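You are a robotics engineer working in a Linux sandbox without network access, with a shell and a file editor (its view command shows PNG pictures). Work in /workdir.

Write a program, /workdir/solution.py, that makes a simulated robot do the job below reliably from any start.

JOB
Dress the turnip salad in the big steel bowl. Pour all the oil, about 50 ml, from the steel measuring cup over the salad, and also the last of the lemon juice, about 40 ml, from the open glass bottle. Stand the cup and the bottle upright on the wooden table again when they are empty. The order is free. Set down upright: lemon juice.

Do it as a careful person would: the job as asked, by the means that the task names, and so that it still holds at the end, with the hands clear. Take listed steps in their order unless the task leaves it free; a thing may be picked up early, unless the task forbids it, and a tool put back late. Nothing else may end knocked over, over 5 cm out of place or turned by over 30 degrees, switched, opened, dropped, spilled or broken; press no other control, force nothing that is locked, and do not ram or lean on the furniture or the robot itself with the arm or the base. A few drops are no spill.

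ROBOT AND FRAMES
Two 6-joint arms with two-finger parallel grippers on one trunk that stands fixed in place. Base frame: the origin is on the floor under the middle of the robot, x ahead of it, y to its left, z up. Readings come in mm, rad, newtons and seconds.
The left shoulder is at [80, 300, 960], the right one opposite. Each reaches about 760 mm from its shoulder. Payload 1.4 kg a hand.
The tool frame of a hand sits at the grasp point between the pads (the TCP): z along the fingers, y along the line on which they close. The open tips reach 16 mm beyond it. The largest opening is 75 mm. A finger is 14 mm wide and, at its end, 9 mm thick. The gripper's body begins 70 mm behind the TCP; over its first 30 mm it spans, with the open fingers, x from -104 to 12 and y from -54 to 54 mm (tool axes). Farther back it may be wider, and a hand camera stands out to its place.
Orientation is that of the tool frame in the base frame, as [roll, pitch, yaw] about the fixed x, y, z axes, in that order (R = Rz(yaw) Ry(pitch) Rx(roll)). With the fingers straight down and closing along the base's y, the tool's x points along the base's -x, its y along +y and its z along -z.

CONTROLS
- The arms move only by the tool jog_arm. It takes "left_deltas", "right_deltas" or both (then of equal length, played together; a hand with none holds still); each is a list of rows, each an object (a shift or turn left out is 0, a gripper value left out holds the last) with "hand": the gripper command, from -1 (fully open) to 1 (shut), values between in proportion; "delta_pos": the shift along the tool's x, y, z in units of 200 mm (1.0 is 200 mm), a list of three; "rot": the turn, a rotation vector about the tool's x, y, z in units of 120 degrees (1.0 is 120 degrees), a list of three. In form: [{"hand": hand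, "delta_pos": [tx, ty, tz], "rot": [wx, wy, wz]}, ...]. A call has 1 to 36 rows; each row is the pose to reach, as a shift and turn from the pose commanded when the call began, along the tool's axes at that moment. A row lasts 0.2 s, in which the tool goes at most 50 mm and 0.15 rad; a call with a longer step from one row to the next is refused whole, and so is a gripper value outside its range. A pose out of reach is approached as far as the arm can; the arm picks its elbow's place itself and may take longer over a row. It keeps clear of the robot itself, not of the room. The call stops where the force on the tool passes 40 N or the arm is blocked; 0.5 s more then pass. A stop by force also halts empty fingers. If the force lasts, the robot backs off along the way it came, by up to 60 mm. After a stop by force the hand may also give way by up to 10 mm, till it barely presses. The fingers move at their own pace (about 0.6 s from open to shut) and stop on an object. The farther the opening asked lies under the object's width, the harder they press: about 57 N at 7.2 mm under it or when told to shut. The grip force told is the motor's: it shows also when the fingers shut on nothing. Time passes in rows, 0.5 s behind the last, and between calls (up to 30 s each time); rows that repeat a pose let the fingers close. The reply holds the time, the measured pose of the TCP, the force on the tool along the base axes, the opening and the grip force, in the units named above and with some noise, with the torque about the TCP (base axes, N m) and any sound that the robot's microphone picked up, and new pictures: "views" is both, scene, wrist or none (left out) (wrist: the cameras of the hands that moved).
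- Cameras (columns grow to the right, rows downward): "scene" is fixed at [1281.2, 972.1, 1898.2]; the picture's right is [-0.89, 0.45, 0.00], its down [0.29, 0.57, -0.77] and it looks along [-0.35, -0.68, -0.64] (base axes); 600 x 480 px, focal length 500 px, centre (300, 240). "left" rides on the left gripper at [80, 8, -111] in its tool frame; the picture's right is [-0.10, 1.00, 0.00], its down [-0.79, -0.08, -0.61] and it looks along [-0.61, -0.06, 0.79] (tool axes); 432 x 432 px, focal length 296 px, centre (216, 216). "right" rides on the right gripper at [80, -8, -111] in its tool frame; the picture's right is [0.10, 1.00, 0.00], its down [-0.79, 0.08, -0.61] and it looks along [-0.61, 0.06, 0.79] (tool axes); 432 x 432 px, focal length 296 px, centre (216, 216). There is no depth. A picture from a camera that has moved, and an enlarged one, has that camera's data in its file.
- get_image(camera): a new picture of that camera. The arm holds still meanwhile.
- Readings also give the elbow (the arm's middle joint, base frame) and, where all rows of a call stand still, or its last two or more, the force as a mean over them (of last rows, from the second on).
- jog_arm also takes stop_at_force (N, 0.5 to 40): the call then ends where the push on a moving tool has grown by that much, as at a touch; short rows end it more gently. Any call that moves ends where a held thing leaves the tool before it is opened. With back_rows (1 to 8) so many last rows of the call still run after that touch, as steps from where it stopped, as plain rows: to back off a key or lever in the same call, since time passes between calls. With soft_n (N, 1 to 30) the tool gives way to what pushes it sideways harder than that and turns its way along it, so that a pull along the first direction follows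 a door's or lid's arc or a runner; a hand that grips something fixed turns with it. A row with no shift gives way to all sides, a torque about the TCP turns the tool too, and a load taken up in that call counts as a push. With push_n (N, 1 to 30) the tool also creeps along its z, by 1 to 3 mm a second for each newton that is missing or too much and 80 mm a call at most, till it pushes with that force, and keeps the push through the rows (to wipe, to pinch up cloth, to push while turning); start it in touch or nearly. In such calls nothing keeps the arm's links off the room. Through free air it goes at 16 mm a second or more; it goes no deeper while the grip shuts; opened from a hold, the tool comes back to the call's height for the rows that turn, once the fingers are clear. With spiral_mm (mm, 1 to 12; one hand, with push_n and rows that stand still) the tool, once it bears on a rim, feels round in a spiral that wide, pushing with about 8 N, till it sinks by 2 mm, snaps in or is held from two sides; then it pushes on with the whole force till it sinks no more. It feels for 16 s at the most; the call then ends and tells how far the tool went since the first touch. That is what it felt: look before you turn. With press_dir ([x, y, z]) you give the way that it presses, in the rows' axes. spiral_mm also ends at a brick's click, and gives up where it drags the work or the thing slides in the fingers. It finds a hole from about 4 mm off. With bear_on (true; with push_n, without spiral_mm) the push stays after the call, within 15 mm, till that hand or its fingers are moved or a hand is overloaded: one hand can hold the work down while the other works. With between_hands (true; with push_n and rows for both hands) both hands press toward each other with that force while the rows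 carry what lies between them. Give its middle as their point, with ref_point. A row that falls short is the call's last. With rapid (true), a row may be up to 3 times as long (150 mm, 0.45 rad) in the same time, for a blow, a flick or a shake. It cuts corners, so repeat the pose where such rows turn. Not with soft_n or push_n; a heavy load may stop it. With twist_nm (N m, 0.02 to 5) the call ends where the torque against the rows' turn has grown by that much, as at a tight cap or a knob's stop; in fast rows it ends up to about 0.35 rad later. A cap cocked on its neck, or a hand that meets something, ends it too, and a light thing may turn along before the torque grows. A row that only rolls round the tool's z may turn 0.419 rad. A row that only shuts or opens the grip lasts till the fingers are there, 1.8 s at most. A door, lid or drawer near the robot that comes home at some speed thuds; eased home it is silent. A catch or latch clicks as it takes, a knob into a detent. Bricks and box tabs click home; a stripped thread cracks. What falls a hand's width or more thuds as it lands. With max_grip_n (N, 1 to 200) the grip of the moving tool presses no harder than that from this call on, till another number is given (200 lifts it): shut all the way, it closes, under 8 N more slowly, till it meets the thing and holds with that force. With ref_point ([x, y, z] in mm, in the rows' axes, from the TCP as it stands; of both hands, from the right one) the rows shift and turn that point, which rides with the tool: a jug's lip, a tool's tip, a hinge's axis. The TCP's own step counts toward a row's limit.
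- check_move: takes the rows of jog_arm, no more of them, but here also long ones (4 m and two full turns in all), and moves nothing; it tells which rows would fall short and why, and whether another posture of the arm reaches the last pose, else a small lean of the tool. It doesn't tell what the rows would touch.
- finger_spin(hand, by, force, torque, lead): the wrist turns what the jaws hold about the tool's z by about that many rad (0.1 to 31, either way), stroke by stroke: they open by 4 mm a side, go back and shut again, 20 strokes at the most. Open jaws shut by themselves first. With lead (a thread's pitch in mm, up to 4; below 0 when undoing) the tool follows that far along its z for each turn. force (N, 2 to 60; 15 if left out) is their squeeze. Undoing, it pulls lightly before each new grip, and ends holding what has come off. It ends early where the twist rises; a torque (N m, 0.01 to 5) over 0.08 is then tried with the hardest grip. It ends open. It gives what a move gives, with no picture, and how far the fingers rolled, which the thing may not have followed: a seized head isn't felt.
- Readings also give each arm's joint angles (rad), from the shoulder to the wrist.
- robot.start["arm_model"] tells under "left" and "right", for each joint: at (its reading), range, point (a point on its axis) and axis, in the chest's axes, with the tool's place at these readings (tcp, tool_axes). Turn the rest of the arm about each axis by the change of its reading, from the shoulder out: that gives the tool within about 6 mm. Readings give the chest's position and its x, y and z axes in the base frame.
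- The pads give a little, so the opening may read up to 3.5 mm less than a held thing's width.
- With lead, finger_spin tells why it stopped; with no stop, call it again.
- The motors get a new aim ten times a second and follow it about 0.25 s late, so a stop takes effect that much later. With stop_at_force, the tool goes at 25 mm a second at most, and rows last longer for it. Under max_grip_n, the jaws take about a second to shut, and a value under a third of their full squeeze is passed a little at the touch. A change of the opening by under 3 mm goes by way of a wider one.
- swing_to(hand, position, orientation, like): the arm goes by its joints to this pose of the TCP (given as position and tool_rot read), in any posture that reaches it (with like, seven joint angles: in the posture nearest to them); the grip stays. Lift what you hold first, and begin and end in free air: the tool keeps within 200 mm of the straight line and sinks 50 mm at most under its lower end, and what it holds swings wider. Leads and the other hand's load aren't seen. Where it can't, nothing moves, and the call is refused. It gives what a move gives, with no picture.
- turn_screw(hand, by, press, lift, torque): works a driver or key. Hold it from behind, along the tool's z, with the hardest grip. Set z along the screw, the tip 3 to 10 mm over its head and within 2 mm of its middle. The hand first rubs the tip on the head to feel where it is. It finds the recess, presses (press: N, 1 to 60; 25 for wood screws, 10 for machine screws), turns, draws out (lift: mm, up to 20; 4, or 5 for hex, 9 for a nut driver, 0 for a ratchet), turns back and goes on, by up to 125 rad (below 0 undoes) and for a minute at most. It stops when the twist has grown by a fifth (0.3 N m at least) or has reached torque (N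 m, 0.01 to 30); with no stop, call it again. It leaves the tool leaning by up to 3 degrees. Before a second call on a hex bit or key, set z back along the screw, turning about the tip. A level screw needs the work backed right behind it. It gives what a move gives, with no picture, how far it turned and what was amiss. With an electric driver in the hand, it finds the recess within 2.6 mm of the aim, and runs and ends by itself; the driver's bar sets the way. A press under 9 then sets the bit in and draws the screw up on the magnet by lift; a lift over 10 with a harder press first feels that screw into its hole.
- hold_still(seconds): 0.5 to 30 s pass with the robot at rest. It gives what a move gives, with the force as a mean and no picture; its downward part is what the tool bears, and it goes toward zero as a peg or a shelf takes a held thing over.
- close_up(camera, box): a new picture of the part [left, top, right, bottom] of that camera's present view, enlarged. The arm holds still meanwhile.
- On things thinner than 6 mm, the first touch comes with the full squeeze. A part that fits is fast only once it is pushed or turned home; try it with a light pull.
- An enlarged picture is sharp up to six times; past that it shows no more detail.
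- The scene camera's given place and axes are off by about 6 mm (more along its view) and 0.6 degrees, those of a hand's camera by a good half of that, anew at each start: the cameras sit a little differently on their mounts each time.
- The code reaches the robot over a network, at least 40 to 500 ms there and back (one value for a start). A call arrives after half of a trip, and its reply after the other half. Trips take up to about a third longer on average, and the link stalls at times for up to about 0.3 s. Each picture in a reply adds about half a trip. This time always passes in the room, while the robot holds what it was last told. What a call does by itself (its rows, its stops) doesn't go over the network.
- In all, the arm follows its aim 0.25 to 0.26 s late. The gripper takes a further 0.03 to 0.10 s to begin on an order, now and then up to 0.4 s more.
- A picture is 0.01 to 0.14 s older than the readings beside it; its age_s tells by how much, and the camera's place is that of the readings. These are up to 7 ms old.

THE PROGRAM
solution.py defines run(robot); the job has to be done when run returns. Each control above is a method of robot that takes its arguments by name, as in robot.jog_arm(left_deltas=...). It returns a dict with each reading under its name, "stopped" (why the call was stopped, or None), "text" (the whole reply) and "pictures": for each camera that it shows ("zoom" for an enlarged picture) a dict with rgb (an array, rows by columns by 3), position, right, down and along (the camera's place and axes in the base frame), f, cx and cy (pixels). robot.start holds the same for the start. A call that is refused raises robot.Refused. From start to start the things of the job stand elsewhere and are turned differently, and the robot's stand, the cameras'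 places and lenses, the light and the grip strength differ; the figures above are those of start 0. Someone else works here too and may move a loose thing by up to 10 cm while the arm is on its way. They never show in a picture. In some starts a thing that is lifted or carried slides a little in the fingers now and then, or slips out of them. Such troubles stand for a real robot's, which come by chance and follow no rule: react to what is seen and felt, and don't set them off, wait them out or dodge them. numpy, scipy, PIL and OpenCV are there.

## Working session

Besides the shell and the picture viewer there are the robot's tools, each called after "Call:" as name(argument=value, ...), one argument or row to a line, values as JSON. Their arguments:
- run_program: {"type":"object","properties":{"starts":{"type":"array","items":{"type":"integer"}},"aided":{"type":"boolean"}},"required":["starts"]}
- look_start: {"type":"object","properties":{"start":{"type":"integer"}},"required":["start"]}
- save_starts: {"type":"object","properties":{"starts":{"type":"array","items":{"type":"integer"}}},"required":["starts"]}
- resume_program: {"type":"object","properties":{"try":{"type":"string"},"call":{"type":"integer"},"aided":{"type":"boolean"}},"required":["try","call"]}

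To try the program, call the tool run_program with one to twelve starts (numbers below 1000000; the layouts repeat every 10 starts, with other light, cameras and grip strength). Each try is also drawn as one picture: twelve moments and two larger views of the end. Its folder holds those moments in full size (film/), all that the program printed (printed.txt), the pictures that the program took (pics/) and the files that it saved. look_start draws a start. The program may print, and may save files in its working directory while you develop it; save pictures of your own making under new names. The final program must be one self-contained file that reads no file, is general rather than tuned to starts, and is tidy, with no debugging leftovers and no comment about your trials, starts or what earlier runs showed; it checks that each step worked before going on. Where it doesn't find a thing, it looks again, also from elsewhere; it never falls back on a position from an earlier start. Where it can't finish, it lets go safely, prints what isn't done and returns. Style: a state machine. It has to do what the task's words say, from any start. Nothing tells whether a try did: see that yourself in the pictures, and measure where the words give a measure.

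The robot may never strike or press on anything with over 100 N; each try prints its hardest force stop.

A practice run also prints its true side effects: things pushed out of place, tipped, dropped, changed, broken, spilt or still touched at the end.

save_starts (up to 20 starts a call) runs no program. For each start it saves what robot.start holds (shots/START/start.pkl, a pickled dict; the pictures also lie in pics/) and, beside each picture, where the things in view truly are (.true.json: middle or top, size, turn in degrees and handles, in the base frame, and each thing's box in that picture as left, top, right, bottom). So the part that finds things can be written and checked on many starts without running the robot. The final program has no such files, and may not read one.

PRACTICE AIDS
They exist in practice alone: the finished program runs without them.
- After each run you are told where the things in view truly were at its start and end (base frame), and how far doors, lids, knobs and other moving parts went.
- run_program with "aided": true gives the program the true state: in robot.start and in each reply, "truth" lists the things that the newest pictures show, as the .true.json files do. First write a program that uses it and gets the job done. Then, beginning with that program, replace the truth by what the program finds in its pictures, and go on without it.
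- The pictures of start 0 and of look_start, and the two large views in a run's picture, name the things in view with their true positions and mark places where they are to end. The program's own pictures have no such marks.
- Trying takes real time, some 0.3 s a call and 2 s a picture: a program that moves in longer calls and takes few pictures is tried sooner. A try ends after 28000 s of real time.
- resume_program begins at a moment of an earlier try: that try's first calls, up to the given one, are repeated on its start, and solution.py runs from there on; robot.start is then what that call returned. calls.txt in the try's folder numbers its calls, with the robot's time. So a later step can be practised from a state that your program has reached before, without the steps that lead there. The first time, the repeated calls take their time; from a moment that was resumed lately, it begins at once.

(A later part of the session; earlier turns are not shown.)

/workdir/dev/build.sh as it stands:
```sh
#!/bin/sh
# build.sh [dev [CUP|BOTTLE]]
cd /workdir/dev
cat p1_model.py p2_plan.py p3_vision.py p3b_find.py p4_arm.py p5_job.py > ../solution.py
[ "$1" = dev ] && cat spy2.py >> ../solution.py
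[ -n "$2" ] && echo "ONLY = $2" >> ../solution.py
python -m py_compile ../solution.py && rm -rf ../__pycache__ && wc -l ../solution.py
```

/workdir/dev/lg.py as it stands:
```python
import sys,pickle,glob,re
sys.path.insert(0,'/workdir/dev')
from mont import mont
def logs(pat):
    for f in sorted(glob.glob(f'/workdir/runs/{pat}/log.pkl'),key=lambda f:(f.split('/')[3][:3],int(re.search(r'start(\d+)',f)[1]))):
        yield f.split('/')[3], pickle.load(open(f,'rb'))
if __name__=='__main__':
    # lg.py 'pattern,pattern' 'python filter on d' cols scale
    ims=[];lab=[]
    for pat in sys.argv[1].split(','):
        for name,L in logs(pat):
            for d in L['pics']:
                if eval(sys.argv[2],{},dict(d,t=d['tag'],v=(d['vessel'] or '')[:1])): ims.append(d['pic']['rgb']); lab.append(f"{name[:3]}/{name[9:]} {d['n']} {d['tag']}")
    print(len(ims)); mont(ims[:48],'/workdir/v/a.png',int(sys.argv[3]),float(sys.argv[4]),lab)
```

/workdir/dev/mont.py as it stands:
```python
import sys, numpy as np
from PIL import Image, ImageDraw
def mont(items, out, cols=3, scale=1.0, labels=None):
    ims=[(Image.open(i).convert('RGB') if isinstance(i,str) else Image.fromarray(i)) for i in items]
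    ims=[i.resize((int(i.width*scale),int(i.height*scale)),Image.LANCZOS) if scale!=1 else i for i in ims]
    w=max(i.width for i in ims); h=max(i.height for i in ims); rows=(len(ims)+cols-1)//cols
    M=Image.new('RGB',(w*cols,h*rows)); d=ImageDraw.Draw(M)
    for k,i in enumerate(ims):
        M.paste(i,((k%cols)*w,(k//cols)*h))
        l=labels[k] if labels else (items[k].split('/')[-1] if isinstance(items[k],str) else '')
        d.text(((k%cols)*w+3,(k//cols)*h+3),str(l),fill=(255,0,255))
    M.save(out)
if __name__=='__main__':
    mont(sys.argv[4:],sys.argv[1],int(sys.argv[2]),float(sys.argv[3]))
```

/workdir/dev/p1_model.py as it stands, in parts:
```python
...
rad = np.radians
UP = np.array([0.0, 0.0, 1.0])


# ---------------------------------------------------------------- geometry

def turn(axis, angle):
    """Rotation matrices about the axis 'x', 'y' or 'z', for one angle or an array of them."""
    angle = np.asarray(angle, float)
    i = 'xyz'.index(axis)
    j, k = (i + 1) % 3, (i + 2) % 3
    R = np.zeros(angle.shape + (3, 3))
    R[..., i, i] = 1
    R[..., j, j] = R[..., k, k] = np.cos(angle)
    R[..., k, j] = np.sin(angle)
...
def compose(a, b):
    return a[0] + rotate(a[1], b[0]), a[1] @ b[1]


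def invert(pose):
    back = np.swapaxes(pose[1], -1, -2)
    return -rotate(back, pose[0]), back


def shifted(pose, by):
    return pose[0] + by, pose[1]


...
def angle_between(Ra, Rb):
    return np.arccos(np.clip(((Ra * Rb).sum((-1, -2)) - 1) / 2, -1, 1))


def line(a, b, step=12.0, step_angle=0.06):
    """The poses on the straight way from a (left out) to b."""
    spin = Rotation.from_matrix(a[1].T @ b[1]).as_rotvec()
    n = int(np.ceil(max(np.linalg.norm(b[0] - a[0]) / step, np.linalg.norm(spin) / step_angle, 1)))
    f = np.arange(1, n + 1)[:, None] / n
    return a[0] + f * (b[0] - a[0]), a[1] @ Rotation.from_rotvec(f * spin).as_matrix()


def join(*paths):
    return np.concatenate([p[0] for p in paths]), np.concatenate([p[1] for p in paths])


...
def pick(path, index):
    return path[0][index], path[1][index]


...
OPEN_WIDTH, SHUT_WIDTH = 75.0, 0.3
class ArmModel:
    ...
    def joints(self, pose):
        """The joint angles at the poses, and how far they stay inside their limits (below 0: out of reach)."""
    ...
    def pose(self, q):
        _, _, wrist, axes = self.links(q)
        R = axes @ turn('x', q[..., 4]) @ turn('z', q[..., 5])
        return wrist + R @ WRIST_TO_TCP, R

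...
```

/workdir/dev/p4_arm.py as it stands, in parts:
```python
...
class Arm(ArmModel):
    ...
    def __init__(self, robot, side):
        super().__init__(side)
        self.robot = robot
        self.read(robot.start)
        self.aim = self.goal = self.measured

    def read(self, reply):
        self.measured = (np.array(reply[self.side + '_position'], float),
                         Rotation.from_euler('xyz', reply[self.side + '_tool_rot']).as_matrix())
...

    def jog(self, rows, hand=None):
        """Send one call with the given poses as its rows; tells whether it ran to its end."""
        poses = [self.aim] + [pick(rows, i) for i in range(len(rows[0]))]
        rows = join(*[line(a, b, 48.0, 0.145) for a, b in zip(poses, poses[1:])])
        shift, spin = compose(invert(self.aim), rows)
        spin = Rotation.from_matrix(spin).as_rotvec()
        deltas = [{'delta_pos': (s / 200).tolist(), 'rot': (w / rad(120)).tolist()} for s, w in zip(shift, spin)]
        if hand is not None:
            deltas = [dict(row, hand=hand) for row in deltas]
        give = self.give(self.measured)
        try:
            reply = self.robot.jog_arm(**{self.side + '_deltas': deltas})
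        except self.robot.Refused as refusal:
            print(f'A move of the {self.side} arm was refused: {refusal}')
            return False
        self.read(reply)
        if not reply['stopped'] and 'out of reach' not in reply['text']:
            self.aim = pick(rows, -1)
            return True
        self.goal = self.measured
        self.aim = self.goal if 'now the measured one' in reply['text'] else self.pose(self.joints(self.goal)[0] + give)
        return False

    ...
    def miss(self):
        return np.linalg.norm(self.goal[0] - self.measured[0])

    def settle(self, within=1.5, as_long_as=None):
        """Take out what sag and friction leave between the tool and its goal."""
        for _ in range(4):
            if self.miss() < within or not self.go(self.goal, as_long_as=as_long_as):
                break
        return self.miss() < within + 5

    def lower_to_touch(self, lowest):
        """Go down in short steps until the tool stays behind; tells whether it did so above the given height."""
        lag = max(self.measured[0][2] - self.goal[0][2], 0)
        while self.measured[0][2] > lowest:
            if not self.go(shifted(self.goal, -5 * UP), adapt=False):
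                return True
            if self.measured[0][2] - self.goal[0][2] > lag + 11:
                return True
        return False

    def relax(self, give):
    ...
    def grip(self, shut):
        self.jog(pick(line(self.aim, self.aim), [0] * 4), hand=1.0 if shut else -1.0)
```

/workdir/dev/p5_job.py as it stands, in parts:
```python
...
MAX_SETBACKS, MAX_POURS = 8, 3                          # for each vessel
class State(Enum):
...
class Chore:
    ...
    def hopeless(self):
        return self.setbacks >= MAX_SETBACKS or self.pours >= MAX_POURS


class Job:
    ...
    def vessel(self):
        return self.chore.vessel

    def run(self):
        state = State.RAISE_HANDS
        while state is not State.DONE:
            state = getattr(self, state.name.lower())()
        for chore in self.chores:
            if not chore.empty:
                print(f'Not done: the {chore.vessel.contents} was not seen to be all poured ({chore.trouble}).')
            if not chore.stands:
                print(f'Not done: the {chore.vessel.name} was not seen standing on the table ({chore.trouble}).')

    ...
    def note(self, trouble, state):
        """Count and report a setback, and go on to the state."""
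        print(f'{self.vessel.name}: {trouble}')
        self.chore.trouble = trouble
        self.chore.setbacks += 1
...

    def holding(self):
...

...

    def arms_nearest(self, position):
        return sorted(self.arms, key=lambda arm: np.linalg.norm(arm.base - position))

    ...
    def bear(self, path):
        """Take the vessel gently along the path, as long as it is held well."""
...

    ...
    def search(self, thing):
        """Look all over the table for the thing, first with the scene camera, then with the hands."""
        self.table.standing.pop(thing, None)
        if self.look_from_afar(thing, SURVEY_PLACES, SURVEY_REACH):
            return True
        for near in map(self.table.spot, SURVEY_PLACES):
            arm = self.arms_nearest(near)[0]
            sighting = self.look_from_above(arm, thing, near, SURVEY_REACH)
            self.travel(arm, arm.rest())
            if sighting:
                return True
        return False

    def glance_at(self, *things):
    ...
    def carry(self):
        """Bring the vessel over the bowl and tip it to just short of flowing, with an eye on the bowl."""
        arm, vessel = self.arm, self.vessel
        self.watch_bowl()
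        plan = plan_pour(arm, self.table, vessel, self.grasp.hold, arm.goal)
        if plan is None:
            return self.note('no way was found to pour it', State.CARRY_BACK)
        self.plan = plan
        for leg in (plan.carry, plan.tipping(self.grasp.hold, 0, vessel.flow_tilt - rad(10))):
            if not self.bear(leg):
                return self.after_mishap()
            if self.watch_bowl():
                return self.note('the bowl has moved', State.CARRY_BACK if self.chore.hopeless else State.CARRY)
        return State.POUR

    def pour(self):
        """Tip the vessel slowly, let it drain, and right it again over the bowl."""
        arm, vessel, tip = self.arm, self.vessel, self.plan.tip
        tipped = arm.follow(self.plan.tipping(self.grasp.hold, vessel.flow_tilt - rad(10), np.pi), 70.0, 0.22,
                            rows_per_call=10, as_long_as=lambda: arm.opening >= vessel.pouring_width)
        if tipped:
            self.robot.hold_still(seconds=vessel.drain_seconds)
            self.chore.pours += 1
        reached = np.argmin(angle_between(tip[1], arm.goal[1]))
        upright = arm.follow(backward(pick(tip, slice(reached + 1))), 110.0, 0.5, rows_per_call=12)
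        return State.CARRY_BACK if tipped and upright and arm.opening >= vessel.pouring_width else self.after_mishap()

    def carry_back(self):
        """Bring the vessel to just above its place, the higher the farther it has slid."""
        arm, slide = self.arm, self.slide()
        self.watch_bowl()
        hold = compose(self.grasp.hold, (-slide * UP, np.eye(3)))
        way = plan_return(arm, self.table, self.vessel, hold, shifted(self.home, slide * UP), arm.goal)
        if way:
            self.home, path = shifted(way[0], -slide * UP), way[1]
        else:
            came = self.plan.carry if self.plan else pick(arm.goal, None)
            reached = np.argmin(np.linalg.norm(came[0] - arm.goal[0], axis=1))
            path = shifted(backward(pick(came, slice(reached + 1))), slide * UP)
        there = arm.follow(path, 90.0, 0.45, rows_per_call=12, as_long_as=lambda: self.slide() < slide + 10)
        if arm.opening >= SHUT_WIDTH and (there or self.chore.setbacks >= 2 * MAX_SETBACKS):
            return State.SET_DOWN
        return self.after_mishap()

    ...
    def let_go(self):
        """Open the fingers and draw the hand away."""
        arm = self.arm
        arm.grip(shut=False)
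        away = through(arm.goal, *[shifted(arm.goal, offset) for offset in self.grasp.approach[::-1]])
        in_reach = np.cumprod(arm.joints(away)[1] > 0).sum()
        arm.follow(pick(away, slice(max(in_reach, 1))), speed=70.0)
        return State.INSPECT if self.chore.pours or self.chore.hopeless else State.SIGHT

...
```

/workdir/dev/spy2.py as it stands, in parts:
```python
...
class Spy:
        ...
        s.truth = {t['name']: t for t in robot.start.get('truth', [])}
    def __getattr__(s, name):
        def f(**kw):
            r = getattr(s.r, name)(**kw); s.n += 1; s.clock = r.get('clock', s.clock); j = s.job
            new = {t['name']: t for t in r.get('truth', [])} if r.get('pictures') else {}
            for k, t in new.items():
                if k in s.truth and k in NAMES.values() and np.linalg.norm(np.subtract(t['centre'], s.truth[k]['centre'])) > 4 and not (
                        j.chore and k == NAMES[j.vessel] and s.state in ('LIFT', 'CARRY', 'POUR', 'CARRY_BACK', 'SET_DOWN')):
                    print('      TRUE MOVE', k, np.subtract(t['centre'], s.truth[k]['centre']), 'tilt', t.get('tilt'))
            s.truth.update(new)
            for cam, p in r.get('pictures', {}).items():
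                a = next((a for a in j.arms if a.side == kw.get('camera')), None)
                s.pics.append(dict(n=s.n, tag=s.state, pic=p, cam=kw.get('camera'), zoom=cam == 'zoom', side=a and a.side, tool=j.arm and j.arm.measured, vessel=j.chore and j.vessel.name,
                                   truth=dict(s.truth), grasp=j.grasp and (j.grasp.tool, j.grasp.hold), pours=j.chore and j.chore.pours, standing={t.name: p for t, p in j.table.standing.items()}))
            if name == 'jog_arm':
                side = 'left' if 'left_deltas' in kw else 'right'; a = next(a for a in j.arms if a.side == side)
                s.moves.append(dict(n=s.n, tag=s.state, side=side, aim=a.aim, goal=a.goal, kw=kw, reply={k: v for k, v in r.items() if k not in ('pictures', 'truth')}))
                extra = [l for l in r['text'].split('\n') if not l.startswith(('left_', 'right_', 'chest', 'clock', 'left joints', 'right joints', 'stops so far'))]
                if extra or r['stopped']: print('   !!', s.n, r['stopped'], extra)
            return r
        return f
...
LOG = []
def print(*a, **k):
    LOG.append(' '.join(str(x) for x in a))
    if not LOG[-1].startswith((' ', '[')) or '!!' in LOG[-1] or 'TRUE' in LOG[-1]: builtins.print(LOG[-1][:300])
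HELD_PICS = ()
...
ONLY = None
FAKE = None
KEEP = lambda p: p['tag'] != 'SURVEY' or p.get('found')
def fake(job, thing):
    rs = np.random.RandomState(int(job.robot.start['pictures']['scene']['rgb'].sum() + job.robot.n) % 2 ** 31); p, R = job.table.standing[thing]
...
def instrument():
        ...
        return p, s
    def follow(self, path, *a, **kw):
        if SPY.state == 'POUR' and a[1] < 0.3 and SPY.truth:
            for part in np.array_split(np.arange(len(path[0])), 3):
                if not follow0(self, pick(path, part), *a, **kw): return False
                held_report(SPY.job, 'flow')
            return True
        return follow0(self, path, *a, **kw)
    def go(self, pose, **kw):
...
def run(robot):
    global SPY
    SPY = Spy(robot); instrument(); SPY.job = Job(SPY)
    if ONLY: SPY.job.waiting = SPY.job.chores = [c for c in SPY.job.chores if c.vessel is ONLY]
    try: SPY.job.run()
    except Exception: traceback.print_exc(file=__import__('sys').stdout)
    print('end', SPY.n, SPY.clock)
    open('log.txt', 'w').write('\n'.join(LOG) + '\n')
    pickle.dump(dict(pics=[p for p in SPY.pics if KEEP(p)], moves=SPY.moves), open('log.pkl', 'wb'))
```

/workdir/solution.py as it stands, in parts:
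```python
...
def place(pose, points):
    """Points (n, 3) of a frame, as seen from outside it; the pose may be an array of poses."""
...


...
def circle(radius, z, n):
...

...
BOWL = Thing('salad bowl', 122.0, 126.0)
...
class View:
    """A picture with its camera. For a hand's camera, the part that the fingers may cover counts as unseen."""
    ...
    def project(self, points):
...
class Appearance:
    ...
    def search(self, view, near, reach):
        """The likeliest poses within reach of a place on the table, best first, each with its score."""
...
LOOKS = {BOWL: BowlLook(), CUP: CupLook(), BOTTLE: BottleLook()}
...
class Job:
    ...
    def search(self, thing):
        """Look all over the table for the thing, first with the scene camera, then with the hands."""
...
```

```bash
cd /workdir/dev; python - <<'E'
from lg import *
import numpy as np, collections
D=collections.defaultdict(list); H=[]
for name,L in logs('016_*'):
    for side in ('left','right'):
        ms=[m for m in L['moves'] if m['side']==side]
        for a,b in zip(ms,ms[1:]):
            d=np.array(a['reply'][side+'_position'])-b['goal'][0]
            D[a['tag'],side].append(np.linalg.norm(d))
            if a['tag']=='CARRY_BACK' and b['tag']=='SET_DOWN': H.append(np.linalg.norm(d[:2]))
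for k,v in D.items():
    if k[0] in('LIFT','CARRY','POUR','CARRY_BACK','APPROACH','PARK','SIGHT'): print(k,len(v),np.percentile(v,[50,95,100]).round(1))
print('over home',np.round(sorted(H)[-5:],1))
E
grep -n "self.robot\.\|robot\." p3b_find.py p4_arm.py p5_job.py
```

```text
('SIGHT', 'left') 24 [ 4.7  8.2 10.7]
('APPROACH', 'left') 12 [5.2 7.3 8.3]
('LIFT', 'left') 22 [ 9.1 17.4 17.9]
('CARRY', 'left') 73 [ 4.6  9.4 12.8]
('POUR', 'left') 104 [ 6.2 14.5 17.4]
('CARRY_BACK', 'left') 34 [ 4.8  8.4 10.1]
('SIGHT', 'right') 26 [4.8 8.3 8.6]
('APPROACH', 'right') 13 [3.7 5.2 5.5]
('LIFT', 'right') 30 [20.7 34.7 36.8]
('CARRY', 'right') 73 [ 3.7  8.6 11.8]
('POUR', 'right') 85 [ 3.5  8.6 11.7]
('CARRY_BACK', 'right') 26 [ 6.8 10.1 10.6]
over home [3.4 3.6 3.7 4.  4.7]
p3b_find.py:215:        return View(self.robot.get_image(camera=arm.side)['pictures'][arm.side], arm)
p3b_find.py:222:        picture = self.robot.close_up(camera=arm.side if arm else 'scene', box=box)['pictures']['zoom']
p3b_find.py:237:        whole = self.whole(arm) if arm else View(self.robot.start['pictures']['scene'], shift=self.scene_shift)
p4_arm.py:10:    """One arm of the robot. Its joints give under load, so it tells apart the pose that is wanted (goal),
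p4_arm.py:16:        self.read(robot.start)
p4_arm.py:39:            reply = self.robot.jog_arm(**{self.side + '_deltas': deltas})
p4_arm.py:40:        except self.robot.Refused as refusal:
p5_job.py:330:            self.robot.hold_still(seconds=vessel.drain_seconds)
```

```bash
cd /workdir/dev; mkdir -p old/v18 && cp p*.py spy2.py old/v18/ && python - <<'E'
def sub(path, a, b, n=1):
    s = open(path).read(); assert s.count(a) == n, (path, a, s.count(a)); open(path, 'w').write(s.replace(a, b))
F, A, P = 'p3b_find.py', 'p4_arm.py', 'p5_job.py'
sub('p1_model.py', '''UP = np.array([0.0, 0.0, 1.0])
''', '''UP = np.array([0.0, 0.0, 1.0])
ATTEMPTS = 4


def insist(robot, control, **arguments):
    """Call a control that moves nothing, and call it again if the controller refuses or breaks it off."""
    for _ in range(ATTEMPTS - 1):
        try:
            return getattr(robot, control)(**arguments)
        except robot.Refused as refusal:
            print(f'{control} was refused: {refusal}')
    return getattr(robot, control)(**arguments)
''')
sub(F, "self.robot.get_image(camera=arm.side)", "insist(self.robot, 'get_image', camera=arm.side)")
sub(F, "self.robot.close_up(camera=arm.side if arm else 'scene', box=box)", "insist(self.robot, 'close_up', camera=arm.side if arm else 'scene', box=box)")
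sub(P, "self.robot.hold_still(seconds=vessel.drain_seconds)", "insist(self.robot, 'hold_still', seconds=vessel.drain_seconds)")
s = open(A).read()
a, b = s.index("    def jog(self, rows, hand=None):"), s.index("    def follow(")
s = s[:a] + '''    def deltas(self, rows, hand):
        """The poses as rows for jog_arm, with steps put in where they lie too far apart."""
        poses = [self.aim] + [pick(rows, i) for i in range(len(rows[0]))]
        shift, spin = compose(invert(self.aim), join(*[line(a, b, 48.0, 0.145) for a, b in zip(poses, poses[1:])]))
        spin = Rotation.from_matrix(spin).as_rotvec()
        deltas = [{'delta_pos': (s / 200).tolist(), 'rot': (w / rad(120)).tolist()} for s, w in zip(shift, spin)]
        return deltas if hand is None else [dict(row, hand=hand) for row in deltas]

    def jog(self, rows, hand=None):
        """Go through the poses in one call; tells whether it ran to its end. A refused call may have moved the arm,
        so the command is then worked out anew from the readings, and the rest of the rows is sent again."""
        give = self.give(self.measured)
        for _ in range(ATTEMPTS):
            try:
                reply = self.robot.jog_arm(**{self.side + '_deltas': self.deltas(rows, hand)})
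                break
            except self.robot.Refused as refusal:
                print(f'A move of the {self.side} arm was refused: {refusal}')
            self.read(insist(self.robot, 'hold_still', seconds=0.5))
            self.aim = self.pose(self.joints(self.measured)[0] + give)
            apart = np.linalg.norm(rows[0] - self.aim[0], axis=1) + 200 * angle_between(rows[1], self.aim[1])
            rows = pick(rows, slice(np.argmin(apart), None))
        else:
            self.goal, self.blocked = self.measured, False
            return False
        self.read(reply)
        self.blocked = bool(reply['stopped'])
        if not reply['stopped'] and 'out of reach' not in reply['text']:
            self.aim = pick(rows, -1)
            return True
        self.goal = self.measured
        self.aim = self.goal if 'now the measured one' in reply['text'] else self.pose(self.joints(self.goal)[0] + give)
        return False

''' + s[b:]
open(A, 'w').write(s)
sub(A, '''        self.aim = self.goal = self.measured

    def read''', '''        self.aim = self.goal = self.measured
        self.blocked = False        # whether the last call was stopped by what the arm met

    def read''')
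sub(A, '''    def settle(self,''', '''    def on_track(self):
        return self.miss() < 35

    def settle(self,''')
sub(A, '''        while self.measured[0][2] > lowest:
            if not self.go(shifted(self.goal, -5 * UP), adapt=False):
                return True
            if self.measured[0][2] - self.goal[0][2] > lag + 11:
                return True
        return False
''', '''        for _ in range(int(self.goal[0][2] - lowest) // 5 + 4):
            self.go(shifted(self.goal, -5 * UP), adapt=False)
            if self.blocked or self.measured[0][2] - self.goal[0][2] > lag + 11:
                return True
            if self.measured[0][2] < lowest:
                break
        return False
''')
sub(P, '''    def arms_nearest(self''', '''    def over_home(self):
        return np.linalg.norm((self.arm.measured[0] - self.home[0])[:2]) < 25

    def arms_nearest(self''')
sub(P, '''        arm = self.arm
        if arm.opening < SHUT_WIDTH:
            return self.note('it slipped out of the fingers', State.LET_GO)
        over_home = np.linalg.norm((arm.measured[0] - self.home[0])[:2]) < 25
        trouble = 'the arm was stopped' if self.holding() else 'it has slid in the fingers'
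        return self.note(trouble, State.SET_DOWN if over_home else State.CARRY_BACK)
''', '''        if self.arm.opening < SHUT_WIDTH:
            return self.note('it slipped out of the fingers', State.LET_GO)
        trouble = 'the arm did not get where it should' if self.holding() else 'it has slid in the fingers'
        return self.note(trouble, State.SET_DOWN if self.over_home() else State.CARRY_BACK)
''')
sub(P, "            if not self.bear(leg):\n", "            if not (self.bear(leg) and arm.on_track()):\n")
sub(P, "as_long_as=lambda: arm.opening >= vessel.pouring_width)", "as_long_as=lambda: arm.opening >= vessel.pouring_width and arm.on_track())")
sub(P, "(there or self.chore.setbacks >= 2 * MAX_SETBACKS)", "(there and self.over_home() or self.chore.setbacks >= 2 * MAX_SETBACKS)")
sub(P, '''        arm.grip(shut=False)
''', '''        arm.grip(shut=False)
        if arm.opening < OPEN_WIDTH - 5:
            stuck = self.chore.setbacks >= 2 * MAX_SETBACKS
            return self.note('the fingers did not open', State.DONE if stuck else State.LET_GO)
''')
sub(P, '''        while state is not State.DONE:
            state = getattr(self, state.name.lower())()
''', '''        try:
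            while state is not State.DONE:
                state = getattr(self, state.name.lower())()
        except self.robot.Refused as refusal:
            print(f'The controller goes on refusing, so the robot stays as it is: {refusal}')
''')
sub(P, '''        return self.setbacks >= MAX_SETBACKS or self.pours >= MAX_POURS
''', '''        """Whether to stop trying, and only put the vessel down."""
        return self.setbacks >= MAX_SETBACKS or self.pours >= MAX_POURS

    @property
    def stuck(self):
        """Whether putting it down has failed again and again as well."""
        return self.setbacks >= 2 * MAX_SETBACKS
''')
sub(P, "self.over_home() or self.chore.setbacks >= 2 * MAX_SETBACKS)", "self.over_home() or self.chore.stuck)")
sub(P, '''            stuck = self.chore.setbacks >= 2 * MAX_SETBACKS
            return self.note('the fingers did not open', State.DONE if stuck else State.LET_GO)
''', '''            return self.note('the fingers did not open', State.DONE if self.chore.stuck else State.LET_GO)
''')
# ---- the logger: made-up broken-off calls
sub('spy2.py', '''        def f(**kw):
''', '''        def f(**kw):
            if BREAK and s.state and s.dice.rand() < BREAK * (1 if name == 'jog_arm' else 0.2):
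                if name == 'jog_arm':
                    key = next(iter(kw)); rows = kw[key]; k = s.dice.randint(len(rows) + 1); a = next(a for a in s.job.arms if key.startswith(a.side))
                    if not hasattr(a, 'true_aim'): a.true_aim = a.aim
                    r = s.call('jog_arm', {key: rows[:k] or [{}]})
                    m = np.array(r[a.side + '_position']), Rotation.from_euler('xyz', r[a.side + '_tool_rot']).as_matrix()
                    sh, sp = compose(invert(a.true_aim), line(a.true_aim, m, 40, 0.12))
                    s.call('jog_arm', {key: [{'delta_pos': (x / 200).tolist(), 'rot': (w / rad(120)).tolist()} for x, w in zip(sh, Rotation.from_matrix(sp).as_rotvec())]})
                raise s.Refused('FAKE ' + s.state)
            return g(**kw)
        def g(**kw):
''')
sub('spy2.py', "r = getattr(s.r, name)(**kw); s.n += 1;", "r = s.call(name, kw); s.n += 1;")
sub('spy2.py', '''    def __getattr__(s, name):
''', '''        s.dice = np.random.RandomState(int(robot.start['pictures']['scene']['rgb'].sum()) % 2 ** 31)
    def call(s, name, kw):
        r = getattr(s.r, name)(**kw)
        if name == 'jog_arm':
            key = next(iter(kw)); a = next(a for a in s.job.arms if key.startswith(a.side)); row = kw[key][-1]
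            a.true_aim = compose(getattr(a, 'true_aim', a.aim), (200 * np.array(row.get('delta_pos', [0, 0, 0])), Rotation.from_rotvec(rad(120) * np.array(row.get('rot', [0, 0, 0.0]))).as_matrix()))
            if 'now the measured one' in r['text']: a.true_aim = np.array(r[a.side + '_position']), Rotation.from_euler('xyz', r[a.side + '_tool_rot']).as_matrix()
        return r
    def __getattr__(s, name):
''')
sub('spy2.py', "FAKE = None\n", "FAKE = None\nBREAK = 0\n")
sub('spy2.py', "    if not LOG[-1].startswith((' ', '['))", "    if 'refused: FAKE' in LOG[-1]: return\n    if not LOG[-1].startswith((' ', '['))")
sub('spy2.py', "    print('end', SPY.n, SPY.clock)\n", "    print('end', SPY.n, SPY.clock, *(['breaks', sum('refused: FAKE' in l for l in LOG), 'aim error', [round(float(np.linalg.norm(a.true_aim[0] - a.aim[0]))) for a in SPY.job.arms]] if BREAK else []))\n")
E
./build.sh; awk 'length>120 {print FNR": "length": "$0}' ../solution.py; ./build.sh dev; printf "BREAK = 0.06\nREPORT = ()\n" >> ../solution.py; sed -n '/    def jog/,/    def follow/p' p4_arm.py | head -5
```

```text
1546 ../solution.py
1695 ../solution.py
    def jog(self, rows, hand=None):
        """Go through the poses in one call; tells whether it ran to its end. A refused call may have moved the arm,
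        so the command is then worked out anew from the readings, and the rest of the rows is sent again."""
        give = self.give(self.measured)
        for _ in range(ATTEMPTS):
```

Call:
run_program(
  starts=[118903,902744,60,61,62,65,67,69],
  aided=true,
)

```text
start 118903: the program ran to its end; ended at 321 s after 195 calls; force stops 0; side effects: none; picture: runs/018_start118903/film.png
truly, at the start (base frame, mm): measuring cup middle [472.0, 189.0, 916.0], turned -86.0 degrees; steel salad bowl middle [544.0, -85.0, 953.0], turned -173.0 degrees; prep table top [896.0, 8.0, 890.0], turned 90.0 degrees; lemon juice bottle middle [509.0, -436.0, 984.0], turned 138.0 degrees; small glass prep bowl middle [703.0, 320.0, 913.0], turned 90.0 degrees; lemon juice bottle cap middle [720.0, -380.0, 901.0], turned 90.0 degrees; small glass prep bowl middle [714.0, 423.0, 913.0], turned 130.0 degrees
truly, at the end (base frame, mm): measuring cup middle [477.0, 186.0, 916.0], turned -87.0 degrees; steel salad bowl middle [544.0, -85.0, 953.0], turned -173.0 degrees; prep table top [896.0, 8.0, 890.0], turned 90.0 degrees; lemon juice bottle middle [516.0, -438.0, 984.0], turned 139.0 degrees
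      TRUE MOVE measuring cup [  22.  246. -169.] tilt 0
      TRUE MOVE lemon juice bottle [  93. -297. -166.] tilt 0
end 187 320.5 breaks 6 aim error [3, 5]

start 902744: the program ran to its end; ended at 395 s after 232 calls; force stops 0; side effects: none; picture: runs/018_start902744/film.png
truly, at the start (base frame, mm): measuring cup middle [519.0, 277.0, 916.0], turned -108.0 degrees; steel salad bowl middle [514.0, -113.0, 953.0], turned -87.0 degrees; prep table top [846.0, 58.0, 890.0], turned 90.0 degrees; lemon juice bottle middle [554.0, -295.0, 984.0], turned -109.0 degrees; small glass prep bowl middle [653.0, 370.0, 913.0], turned 90.0 degrees; lemon juice bottle cap middle [670.0, -330.0, 901.0], turned 90.0 degrees; small glass prep bowl middle [664.0, 473.0, 913.0], turned 130.0 degrees; measuring tablespoon middle [732.0, 163.0, 900.0], turned 38.0 degrees; small glass prep bowl middle [749.0, 261.0, 913.0], turned 170.0 degrees
truly, at the end (base frame, mm): measuring cup middle [525.0, 270.0, 916.0], turned -130.0 degrees; steel salad bowl middle [514.0, -113.0, 953.0], turned -87.0 degrees; prep table top [846.0, 58.0, 890.0], turned 90.0 degrees; lemon juice bottle middle [553.0, -294.0, 984.0], turned -113.0 degrees; small glass prep bowl middle [653.0, 370.0, 913.0], turned 90.0 degrees
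truly, parts that move: processor spindle turns from 0 (shut) to 360 (open) degrees: 0 at the start, 0 to 0 on the way, 0 at the end
      TRUE MOVE measuring cup [  46.  404. -200.] tilt 0
      TRUE MOVE lemon juice bottle [ 158. -148. -170.] tilt 0
end 220 394.9 breaks 7 aim error [7, 4]

start 60: the program ran to its end; ended at 449 s after 262 calls; force stops 0; side effects: none; picture: runs/018_start60/film.png
truly, at the start (base frame, mm): measuring cup middle [642.0, 225.0, 916.0], turned -31.0 degrees; steel salad bowl middle [582.0, -75.0, 953.0], turned 85.0 degrees; prep table top [946.0, 58.0, 890.0], turned 90.0 degrees; lemon juice bottle middle [578.0, -412.0, 984.0], turned -101.0 degrees; small glass prep bowl middle [753.0, 370.0, 913.0], turned 90.0 degrees; lemon juice bottle cap middle [770.0, -330.0, 901.0], turned 90.0 degrees; small glass prep bowl middle [764.0, 473.0, 913.0], turned 130.0 degrees; measuring tablespoon middle [832.0, 163.0, 900.0], turned 38.0 degrees
truly, at the end (base frame, mm): measuring cup middle [651.0, 222.0, 916.0], turned -30.0 degrees; steel salad bowl middle [582.0, -75.0, 953.0], turned 85.0 degrees; prep table top [946.0, 58.0, 890.0], turned 90.0 degrees; lemon juice bottle middle [582.0, -416.0, 984.0], turned -102.0 degrees
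truly, parts that move: processor spindle turns from 0 (shut) to 360 (open) degrees: 0 at the start, 0 to 0 on the way, 0 at the end
      TRUE MOVE measuring cup [ 112.  279. -184.] tilt 0
      TRUE MOVE lemon juice bottle [ 118. -288. -184.] tilt 0
end 258 448.9 breaks 4 aim error [2, 2]

start 61: the program ran to its end; ended at 323 s after 188 calls; force stops 0; side effects: none; picture: runs/018_start61/film.png
truly, at the start (base frame, mm): measuring cup middle [551.0, 387.0, 916.0], turned 64.0 degrees; steel salad bowl middle [537.0, -13.0, 953.0], turned -1.0 degrees; prep table top [896.0, 108.0, 890.0], turned 90.0 degrees; lemon juice bottle middle [568.0, -239.0, 984.0], turned -12.0 degrees; small glass prep bowl middle [714.0, 523.0, 913.0], turned 130.0 degrees; small glass prep bowl middle [703.0, 420.0, 913.0], turned 90.0 degrees; lemon juice bottle cap middle [720.0, -280.0, 901.0], turned 90.0 degrees
truly, at the end (base frame, mm): measuring cup middle [555.0, 390.0, 916.0], turned 74.0 degrees; steel salad bowl middle [537.0, -13.0, 953.0], turned -1.0 degrees; prep table top [896.0, 108.0, 890.0], turned 90.0 degrees; lemon juice bottle middle [571.0, -238.0, 984.0], turned -7.0 degrees
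truly, parts that move: processor spindle turns from 0 (shut) to 360 (open) degrees: 0 at the start, 0 to 0 on the way, 0 at the end
      TRUE MOVE measuring cup [  74.  307. -179.] tilt 0
      TRUE MOVE lemon juice bottle [ 163. -148. -146.] tilt 0
end 182 322.9 breaks 3 aim error [3, 6]

start 62: the program ran to its end; ended at 369 s after 196 calls; force stops 0; side effects: none; picture: runs/018_start62/film.png
truly, at the start (base frame, mm): measuring cup middle [485.0, 256.0, 916.0], turned -91.0 degrees; steel salad bowl middle [618.0, -22.0, 953.0], turned 90.0 degrees; prep table top [896.0, 58.0, 890.0], turned 90.0 degrees; lemon juice bottle middle [525.0, -233.0, 984.0], turned -73.0 degrees; small glass prep bowl middle [703.0, 370.0, 913.0], turned 90.0 degrees; lemon juice bottle cap middle [720.0, -330.0, 901.0], turned 90.0 degrees; small glass prep bowl middle [714.0, 473.0, 913.0], turned 130.0 degrees
truly, at the end (base frame, mm): measuring cup middle [484.0, 251.0, 916.0], turned -105.0 degrees; steel salad bowl middle [618.0, -22.0, 953.0], turned 90.0 degrees; prep table top [896.0, 58.0, 890.0], turned 90.0 degrees; lemon juice bottle middle [526.0, -231.0, 984.0], turned -63.0 degrees
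      TRUE MOVE measuring cup [ -66.  292. -173.] tilt 0
      TRUE MOVE lemon juice bottle [  26. -153. -177.] tilt 0
end 186 368.5 breaks 7 aim error [2, 10]

start 65: the program ran to its end; ended at 318 s after 189 calls; force stops 0; side effects: none; picture: runs/018_start65/film.png
truly, at the start (base frame, mm): measuring cup middle [515.0, 258.0, 916.0], turned -76.0 degrees; steel salad bowl middle [500.0, -65.0, 953.0], turned -2.0 degrees; prep table top [846.0, 58.0, 890.0], turned 90.0 degrees; lemon juice bottle middle [547.0, -256.0, 984.0], turned -50.0 degrees; small glass prep bowl middle [653.0, 370.0, 913.0], turned 90.0 degrees; lemon juice bottle cap middle [670.0, -330.0, 901.0], turned 90.0 degrees; small glass prep bowl middle [664.0, 473.0, 913.0], turned 130.0 degrees; measuring tablespoon middle [732.0, 163.0, 900.0], turned 38.0 degrees; small glass prep bowl middle [749.0, 261.0, 913.0], turned 170.0 degrees
truly, at the end (base frame, mm): measuring cup middle [526.0, 254.0, 916.0], turned -87.0 degrees; steel salad bowl middle [500.0, -65.0, 953.0], turned -2.0 degrees; prep table top [846.0, 58.0, 890.0], turned 90.0 degrees; lemon juice bottle middle [559.0, -247.0, 984.0], turned -49.0 degrees; small glass prep bowl middle [653.0, 370.0, 913.0], turned 90.0 degrees
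truly, parts that move: processor spindle turns from 0 (shut) to 360 (open) degrees: 0 at the start, 0 to 0 on the way, 0 at the end
measuring cup: it has slid in the fingers
      TRUE MOVE measuring cup [ 121.  282. -180.] tilt 0
      TRUE MOVE lemon juice bottle [ 169. -116. -163.] tilt 0
end 187 318.3 breaks 1 aim error [1, 0]

start 67: the program ran to its end; ended at 307 s after 200 calls; force stops 0; side effects: none; picture: runs/018_start67/film.png
truly, at the start (base frame, mm): measuring cup middle [553.0, 208.0, 916.0], turned 56.0 degrees; steel salad bowl middle [568.0, -22.0, 953.0], turned 90.0 degrees; prep table top [846.0, 58.0, 890.0], turned 90.0 degrees; lemon juice bottle middle [498.0, -192.0, 984.0], turned -175.0 degrees; small glass prep bowl middle [653.0, 370.0, 913.0], turned 90.0 degrees; lemon juice bottle cap middle [670.0, -330.0, 901.0], turned 90.0 degrees; small glass prep bowl middle [664.0, 473.0, 913.0], turned 130.0 degrees; measuring tablespoon middle [732.0, 163.0, 900.0], turned 38.0 degrees; small glass prep bowl middle [749.0, 261.0, 913.0], turned 170.0 degrees
truly, at the end (base frame, mm): measuring cup middle [569.0, 192.0, 916.0], turned 53.0 degrees; steel salad bowl middle [568.0, -22.0, 953.0], turned 90.0 degrees; prep table top [846.0, 58.0, 890.0], turned 90.0 degrees; lemon juice bottle middle [501.0, -190.0, 984.0], turned -172.0 degrees; small glass prep bowl middle [653.0, 370.0, 913.0], turned 90.0 degrees
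      TRUE MOVE measuring cup [  66.  119. -188.] tilt 0
      TRUE MOVE lemon juice bottle [  43.  -99. -160.] tilt 0
end 186 307.1 breaks 9 aim error [7, 13]

start 69: the program ran to its end; ended at 405 s after 226 calls; force stops 0; side effects: none; picture: runs/018_start69/film.png
truly, at the start (base frame, mm): measuring cup middle [540.0, 248.0, 916.0], turned -38.0 degrees; steel salad bowl middle [532.0, -11.0, 953.0], turned -84.0 degrees; prep table top [896.0, 58.0, 890.0], turned 90.0 degrees; lemon juice bottle middle [531.0, -205.0, 984.0], turned -38.0 degrees; small glass prep bowl middle [703.0, 370.0, 913.0], turned 90.0 degrees; lemon juice bottle cap middle [720.0, -330.0, 901.0], turned 90.0 degrees; small glass prep bowl middle [714.0, 473.0, 913.0], turned 130.0 degrees
truly, at the end (base frame, mm): measuring cup middle [542.0, 245.0, 916.0], turned -39.0 degrees; steel salad bowl middle [532.0, -11.0, 953.0], turned -84.0 degrees; prep table top [896.0, 58.0, 890.0], turned 90.0 degrees; lemon juice bottle middle [531.0, -203.0, 984.0], turned -38.0 degrees
measuring cup: it is not where it was seen
      TRUE MOVE measuring cup [  77.  233. -177.] tilt 0
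      TRUE MOVE lemon juice bottle [ 120. -132. -166.] tilt 0
end 212 404.9 breaks 8 aim error [4, 3]
```

```bash
cd /workdir; for s in 60 902744; do echo "== $s"; grep -v "down:\|flow\|refute\|glance\|track" runs/018_start$s/log.txt | sed -n 2,32p | cut -c1-125; done; echo == 69; grep -B7 -A3 "not where" runs/018_start69/log.txt | cut -c1-140
```

```text
== 60
[2] 6s SURVEY
      [4] find salad bowl scene none
      [6] find salad bowl scene [ 549.5 -189.3  820.8] score 0.79 lean 2.0 err [ -32.5 -114.3  -69.2] yaw 0
      [8] find salad bowl scene [577.2 -95.  892.6] score 0.79 lean 0.7 err [ -4.8 -20.    2.6] yaw 0
      [10] find measuring cup scene [600.4 230.8 934.1] score 0.92 lean 1.3 err [ -4.3 -16.6  44.1] yaw 0
close_up was refused: FAKE SURVEY
      [12] find measuring cup scene [600.4 230.9 934.2] score 0.92 lean 1.3 err [ -4.3 -16.5  44.2] yaw 0
      [16] find measuring cup scene none
      [17] find bottle scene none
      [21] find bottle scene none
      [25] find bottle scene none
      [30] find bottle left none
      [35] find bottle left none
      [40] find bottle left none
A move of the left arm was refused: FAKE SURVEY
      [51] find bottle left none
      [60] find bottle left none
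      [69] find bottle left none
A move of the right arm was refused: FAKE SURVEY
      [77] find bottle right none
      [83] find bottle right none
      [89] find bottle right none
[90] 173s NEXT_VESSEL
[90] 173s CHOOSE_ARM
[90] 173s SIGHT
      [94] find salad bowl left [583.1 -85.7 892.5] score 0.89 lean 3.5 err [  1.1 -10.7   2.5] yaw 0
      [96] find salad bowl scene [ 530.2 -236.3  828.8] score 0.81 lean 1.1 err [ -51.8 -161.3  -61.2] yaw 0
      [100] find measuring cup scene none
      [104] find measuring cup left [610.4 240.2 889.8] score 0.77 lean 2.9 liquid 0.044 err [ 5.7 -7.2 -0.2] yaw 1
[104] 187s APPROACH
      [107] find salad bowl scene [607.4 -23.9 913.9] score 0.68 lean 1.6 err [25.4 51.1 23.9] yaw 0
== 902744
[2] 6s SURVEY
      [4] find salad bowl scene none
      [6] find salad bowl scene [ 459.7 -176.8  831.9] score 0.79 lean 1.5 err [-54.3 -63.8 -58.1] yaw 0
      [8] find salad bowl scene [ 462.2 -173.6  835.2] score 0.78 lean 1.7 err [-51.8 -60.6 -54.8] yaw 0
      [10] find measuring cup scene [521.1 304.3 935.4] score 0.93 lean 0.8 err [-11.3 -14.1  45.4] yaw 0
      [14] find measuring cup scene none
      [18] find measuring cup scene none
      [19] find bottle scene none
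      [23] find bottle scene none
      [25] find bottle scene [ 543.5 -304.6  941. ] score 0.88 lean 1.0 err [-10.5  -9.6  51. ] yaw 0
[25] 6s NEXT_VESSEL
[25] 6s CHOOSE_ARM
[25] 6s SIGHT
      [29] find salad bowl left [ 586.8 -168.3  881.8] score 0.73 lean 1.5 err [ 72.8 -55.3  -8.2] yaw 0
      [31] find salad bowl scene [ 446.8 -191.6  855.9] score 0.80 lean 0.7 err [-67.2 -78.6 -34.1] yaw 0
      [35] find measuring cup scene none
      [39] find bottle scene none
      [43] find measuring cup left [543.5 319.5 892. ] score 0.91 lean 0.6 liquid 0.038 err [11.   1.1  2. ] yaw 4
[43] 64s APPROACH
      [46] find salad bowl scene [ 578.1 -180.9  859.6] score 0.81 lean 0.9 err [ 64.1 -67.9 -30.4] yaw 0
[46] 75s ALIGN
A move of the left arm was refused: FAKE ALIGN
[53] 88s GRIP
[56] 97s LIFT
[58] 100s CARRY
      [60] find salad bowl scene [ 573.2 -184.2  876.9] score 0.81 lean 0.7 err [ 59.2 -71.2 -13.1] yaw 0
      [67] find salad bowl scene [ 613.4 -141.4  933.8] score 0.72 lean 1.6 err [ 99.4 -28.4  43.8] yaw 0
      [70] find salad bowl scene [ 613.2 -141.8  933.5] score 0.70 lean 1.5 err [ 99.2 -28.8  43.5] yaw 0
[70] 121s POUR
[83] 155s CARRY_BACK
      [85] find salad bowl scene [ 611.8 -143.6  931.9] score 0.72 lean 1.6 err [ 97.8 -30.6  41.9] yaw 0
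== 69
[41] 64s APPROACH
      [44] find salad bowl scene [652.5 -87.2 888.6] score 0.71 lean 0.5 err [120.5 -76.2  -1.4] yaw 0
      refute new 0.71 old 0.69
      glance APPROACH moved 0.0 gap 245
[44] 78s ALIGN
      [46] track 0.81 off [21.7  7.5 37.9] lean [-3.5  0.9] miss 1.7
      [49] track 0.51 off [-7.8 -4.7 21.9] lean [1.9 4.6] miss 0.9
measuring cup: it is not where it was seen
[49] 86s BACK_OFF
      [52] find measuring cup scene [628.1 197.4 925.4] score 0.83 lean 0.4 err [122.4 -77.3  35.4] yaw 1
[52] 92s SIGHT
```

```bash
cd /workdir; grep "salad bowl \(left\|right\)" runs/018_*/log.txt | sed 's/runs.018_//; s/.log.txt://' | cut -c1-135; sed -n 2,14p runs/018_start69/log.txt | grep "bowl" | cut -c1-125; echo; python - <<'E'
import glob,re,numpy as np
B={0:(582,-75),1:(537,-13),2:(618,-22),3:(544,-85),4:(514,-113),5:(500,-65),6:(570,-33),7:(568,-22),8:(544,-27),9:(532,-11)}
E=[]
for f in sorted(glob.glob('runs/01[5-8]_*/log.txt')):
    b=B[int(f.split('/')[1].split('start')[1])%10]
    for l in open(f):
        m=re.search(r'find salad bowl (left|right) \[([^\]]+)\] score ([\d.]+) lean ([\d.]+)',l)
        if m: p=np.array(m[2].split(),float); E.append((round(float(np.linalg.norm(p[:2]-b))),f.split('/')[1],m[1],m[3],m[4],round(p[2]-890)))
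E.sort(reverse=True); print(len(E)); print(*E[:8],sep='\n'); print(sorted(e[3] for e in E)[:12])
E
cd dev; cat > t_show.py <<'E'
import sys,pickle,numpy as np,cv2
sys.path.insert(0,'/workdir'); sys.dont_write_bytecode=True
from lg import *
from solution import View,LOOKS,BOWL,place
ims=[];lab=[]
for arg in sys.argv[1:]:
  pat,ns=arg.split(':'); ns=eval(ns+',')
  for name,L in logs(pat):
    for d in L['pics']:
        if d['n'] in ns:
            v=View(d['pic']); im=d['pic']['rgb'].copy()
            if d.get('found') and d['found'][0]=='salad bowl':
                for q in v.project(place(d['found'][1],LOOKS[BOWL].circle[0])): cv2.circle(im,tuple(int(x) for x in q),2,(255,0,0),-1)
            ims.append(cv2.resize(im,(432,432*im.shape[0]//im.shape[1]))); lab.append(f"{name[9:]} {d['n']} {d['tag']}")
mont(ims,'/workdir/v/a.png',4,0.85,lab)
E
python t_show.py 018_start902744:6,26,27,28,29 018_start69:25,26,27,28,29,30,31,32
```

```text
start118903      [27] find salad bowl left [538.6 -95.  904.7] score 0.81 lean 4.0 err [ -5.4 -10.   14.7] yaw 0
start118903      [105] find salad bowl right [549.5 -88.1 894.1] score 0.85 lean 1.8 err [ 5.5 -3.1  4.1] yaw 0
start60      [94] find salad bowl left [583.1 -85.7 892.5] score 0.89 lean 3.5 err [  1.1 -10.7   2.5] yaw 0
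start60      [178] find salad bowl right [576.9 -62.5 901.7] score 0.86 lean 3.6 err [-5.1 12.5 11.7] yaw 0
start61      [29] find salad bowl left [554.1 -17.1 883.9] score 0.76 lean 5.4 err [17.1 -4.1 -6.1] yaw 0
start61      [106] find salad bowl right [528.7 -12.1 891.7] score 0.86 lean 0.9 err [-8.3  0.9  1.7] yaw 0
start62      [28] find salad bowl left [611.5 -25.7 893.1] score 0.85 lean 2.7 err [-6.5 -3.7  3.1] yaw 0
start62      [103] find salad bowl right [619.3 -12.3 899.9] score 0.80 lean 3.1 err [1.3 9.7 9.9] yaw 0
start65      [32] find salad bowl left [502.  -58.6 891.5] score 0.80 lean 5.0 err [2.  6.4 1.5] yaw 0
start65      [111] find salad bowl right [517.2 -79.9 882.3] score 0.83 lean 2.7 err [ 17.2 -14.9  -7.7] yaw 0
start67      [29] find salad bowl left [575.7 -14.9 875.5] score 0.85 lean 2.6 err [  7.7   7.1 -14.5] yaw 0
start67      [105] find salad bowl right [571.6 -23.6 895. ] score 0.79 lean 1.9 err [ 3.6 -1.6  5. ] yaw 0
start69      [29] find salad bowl left [654.4 -87.2 897. ] score 0.66 lean 8.7 err [122.4 -76.2   7. ] yaw 0
start69      [56] find salad bowl left [537.3 -23.5 905.8] score 0.73 lean 3.3 err [  5.3 -12.5  15.8] yaw 0
start69      [133] find salad bowl right [534.    0.2 894.4] score 0.86 lean 2.2 err [ 2.  11.2  4.4] yaw 0
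start902744      [29] find salad bowl left [ 586.8 -168.3  881.8] score 0.73 lean 1.5 err [ 72.8 -55.3  -8.2] yaw 0
start902744      [111] find salad bowl right [ 516.6 -108.6  879.8] score 0.81 lean 3.5 err [  2.6   4.4 -10.2] yaw 0
      [6] find salad bowl scene none
      [8] find salad bowl scene [548.8  -7.4 873.6] score 0.71 lean 0.6 err [ 16.8   3.6 -16.4] yaw 0
      [10] find salad bowl scene none

89
(144, '018_start69', 'left', '0.66', '8.7', 7)
(93, '017_start902744', 'left', '0.71', '1.5', -8)
(91, '018_start902744', 'left', '0.73', '1.5', -8)
(90, '017_start310459', 'left', '0.78', '7.1', -8)
(49, '016_start142850', 'right', '0.73', '6.4', 11)
(40, '017_start271831', 'right', '0.70', '6.3', -5)
(23, '018_start65', 'right', '0.83', '2.7', -8)
(21, '015_start55', 'right', '0.82', '2.7', -8)
['0.66', '0.67', '0.70', '0.71', '0.71', '0.73', '0.73', '0.73', '0.76', '0.76', '0.76', '0.77']
```

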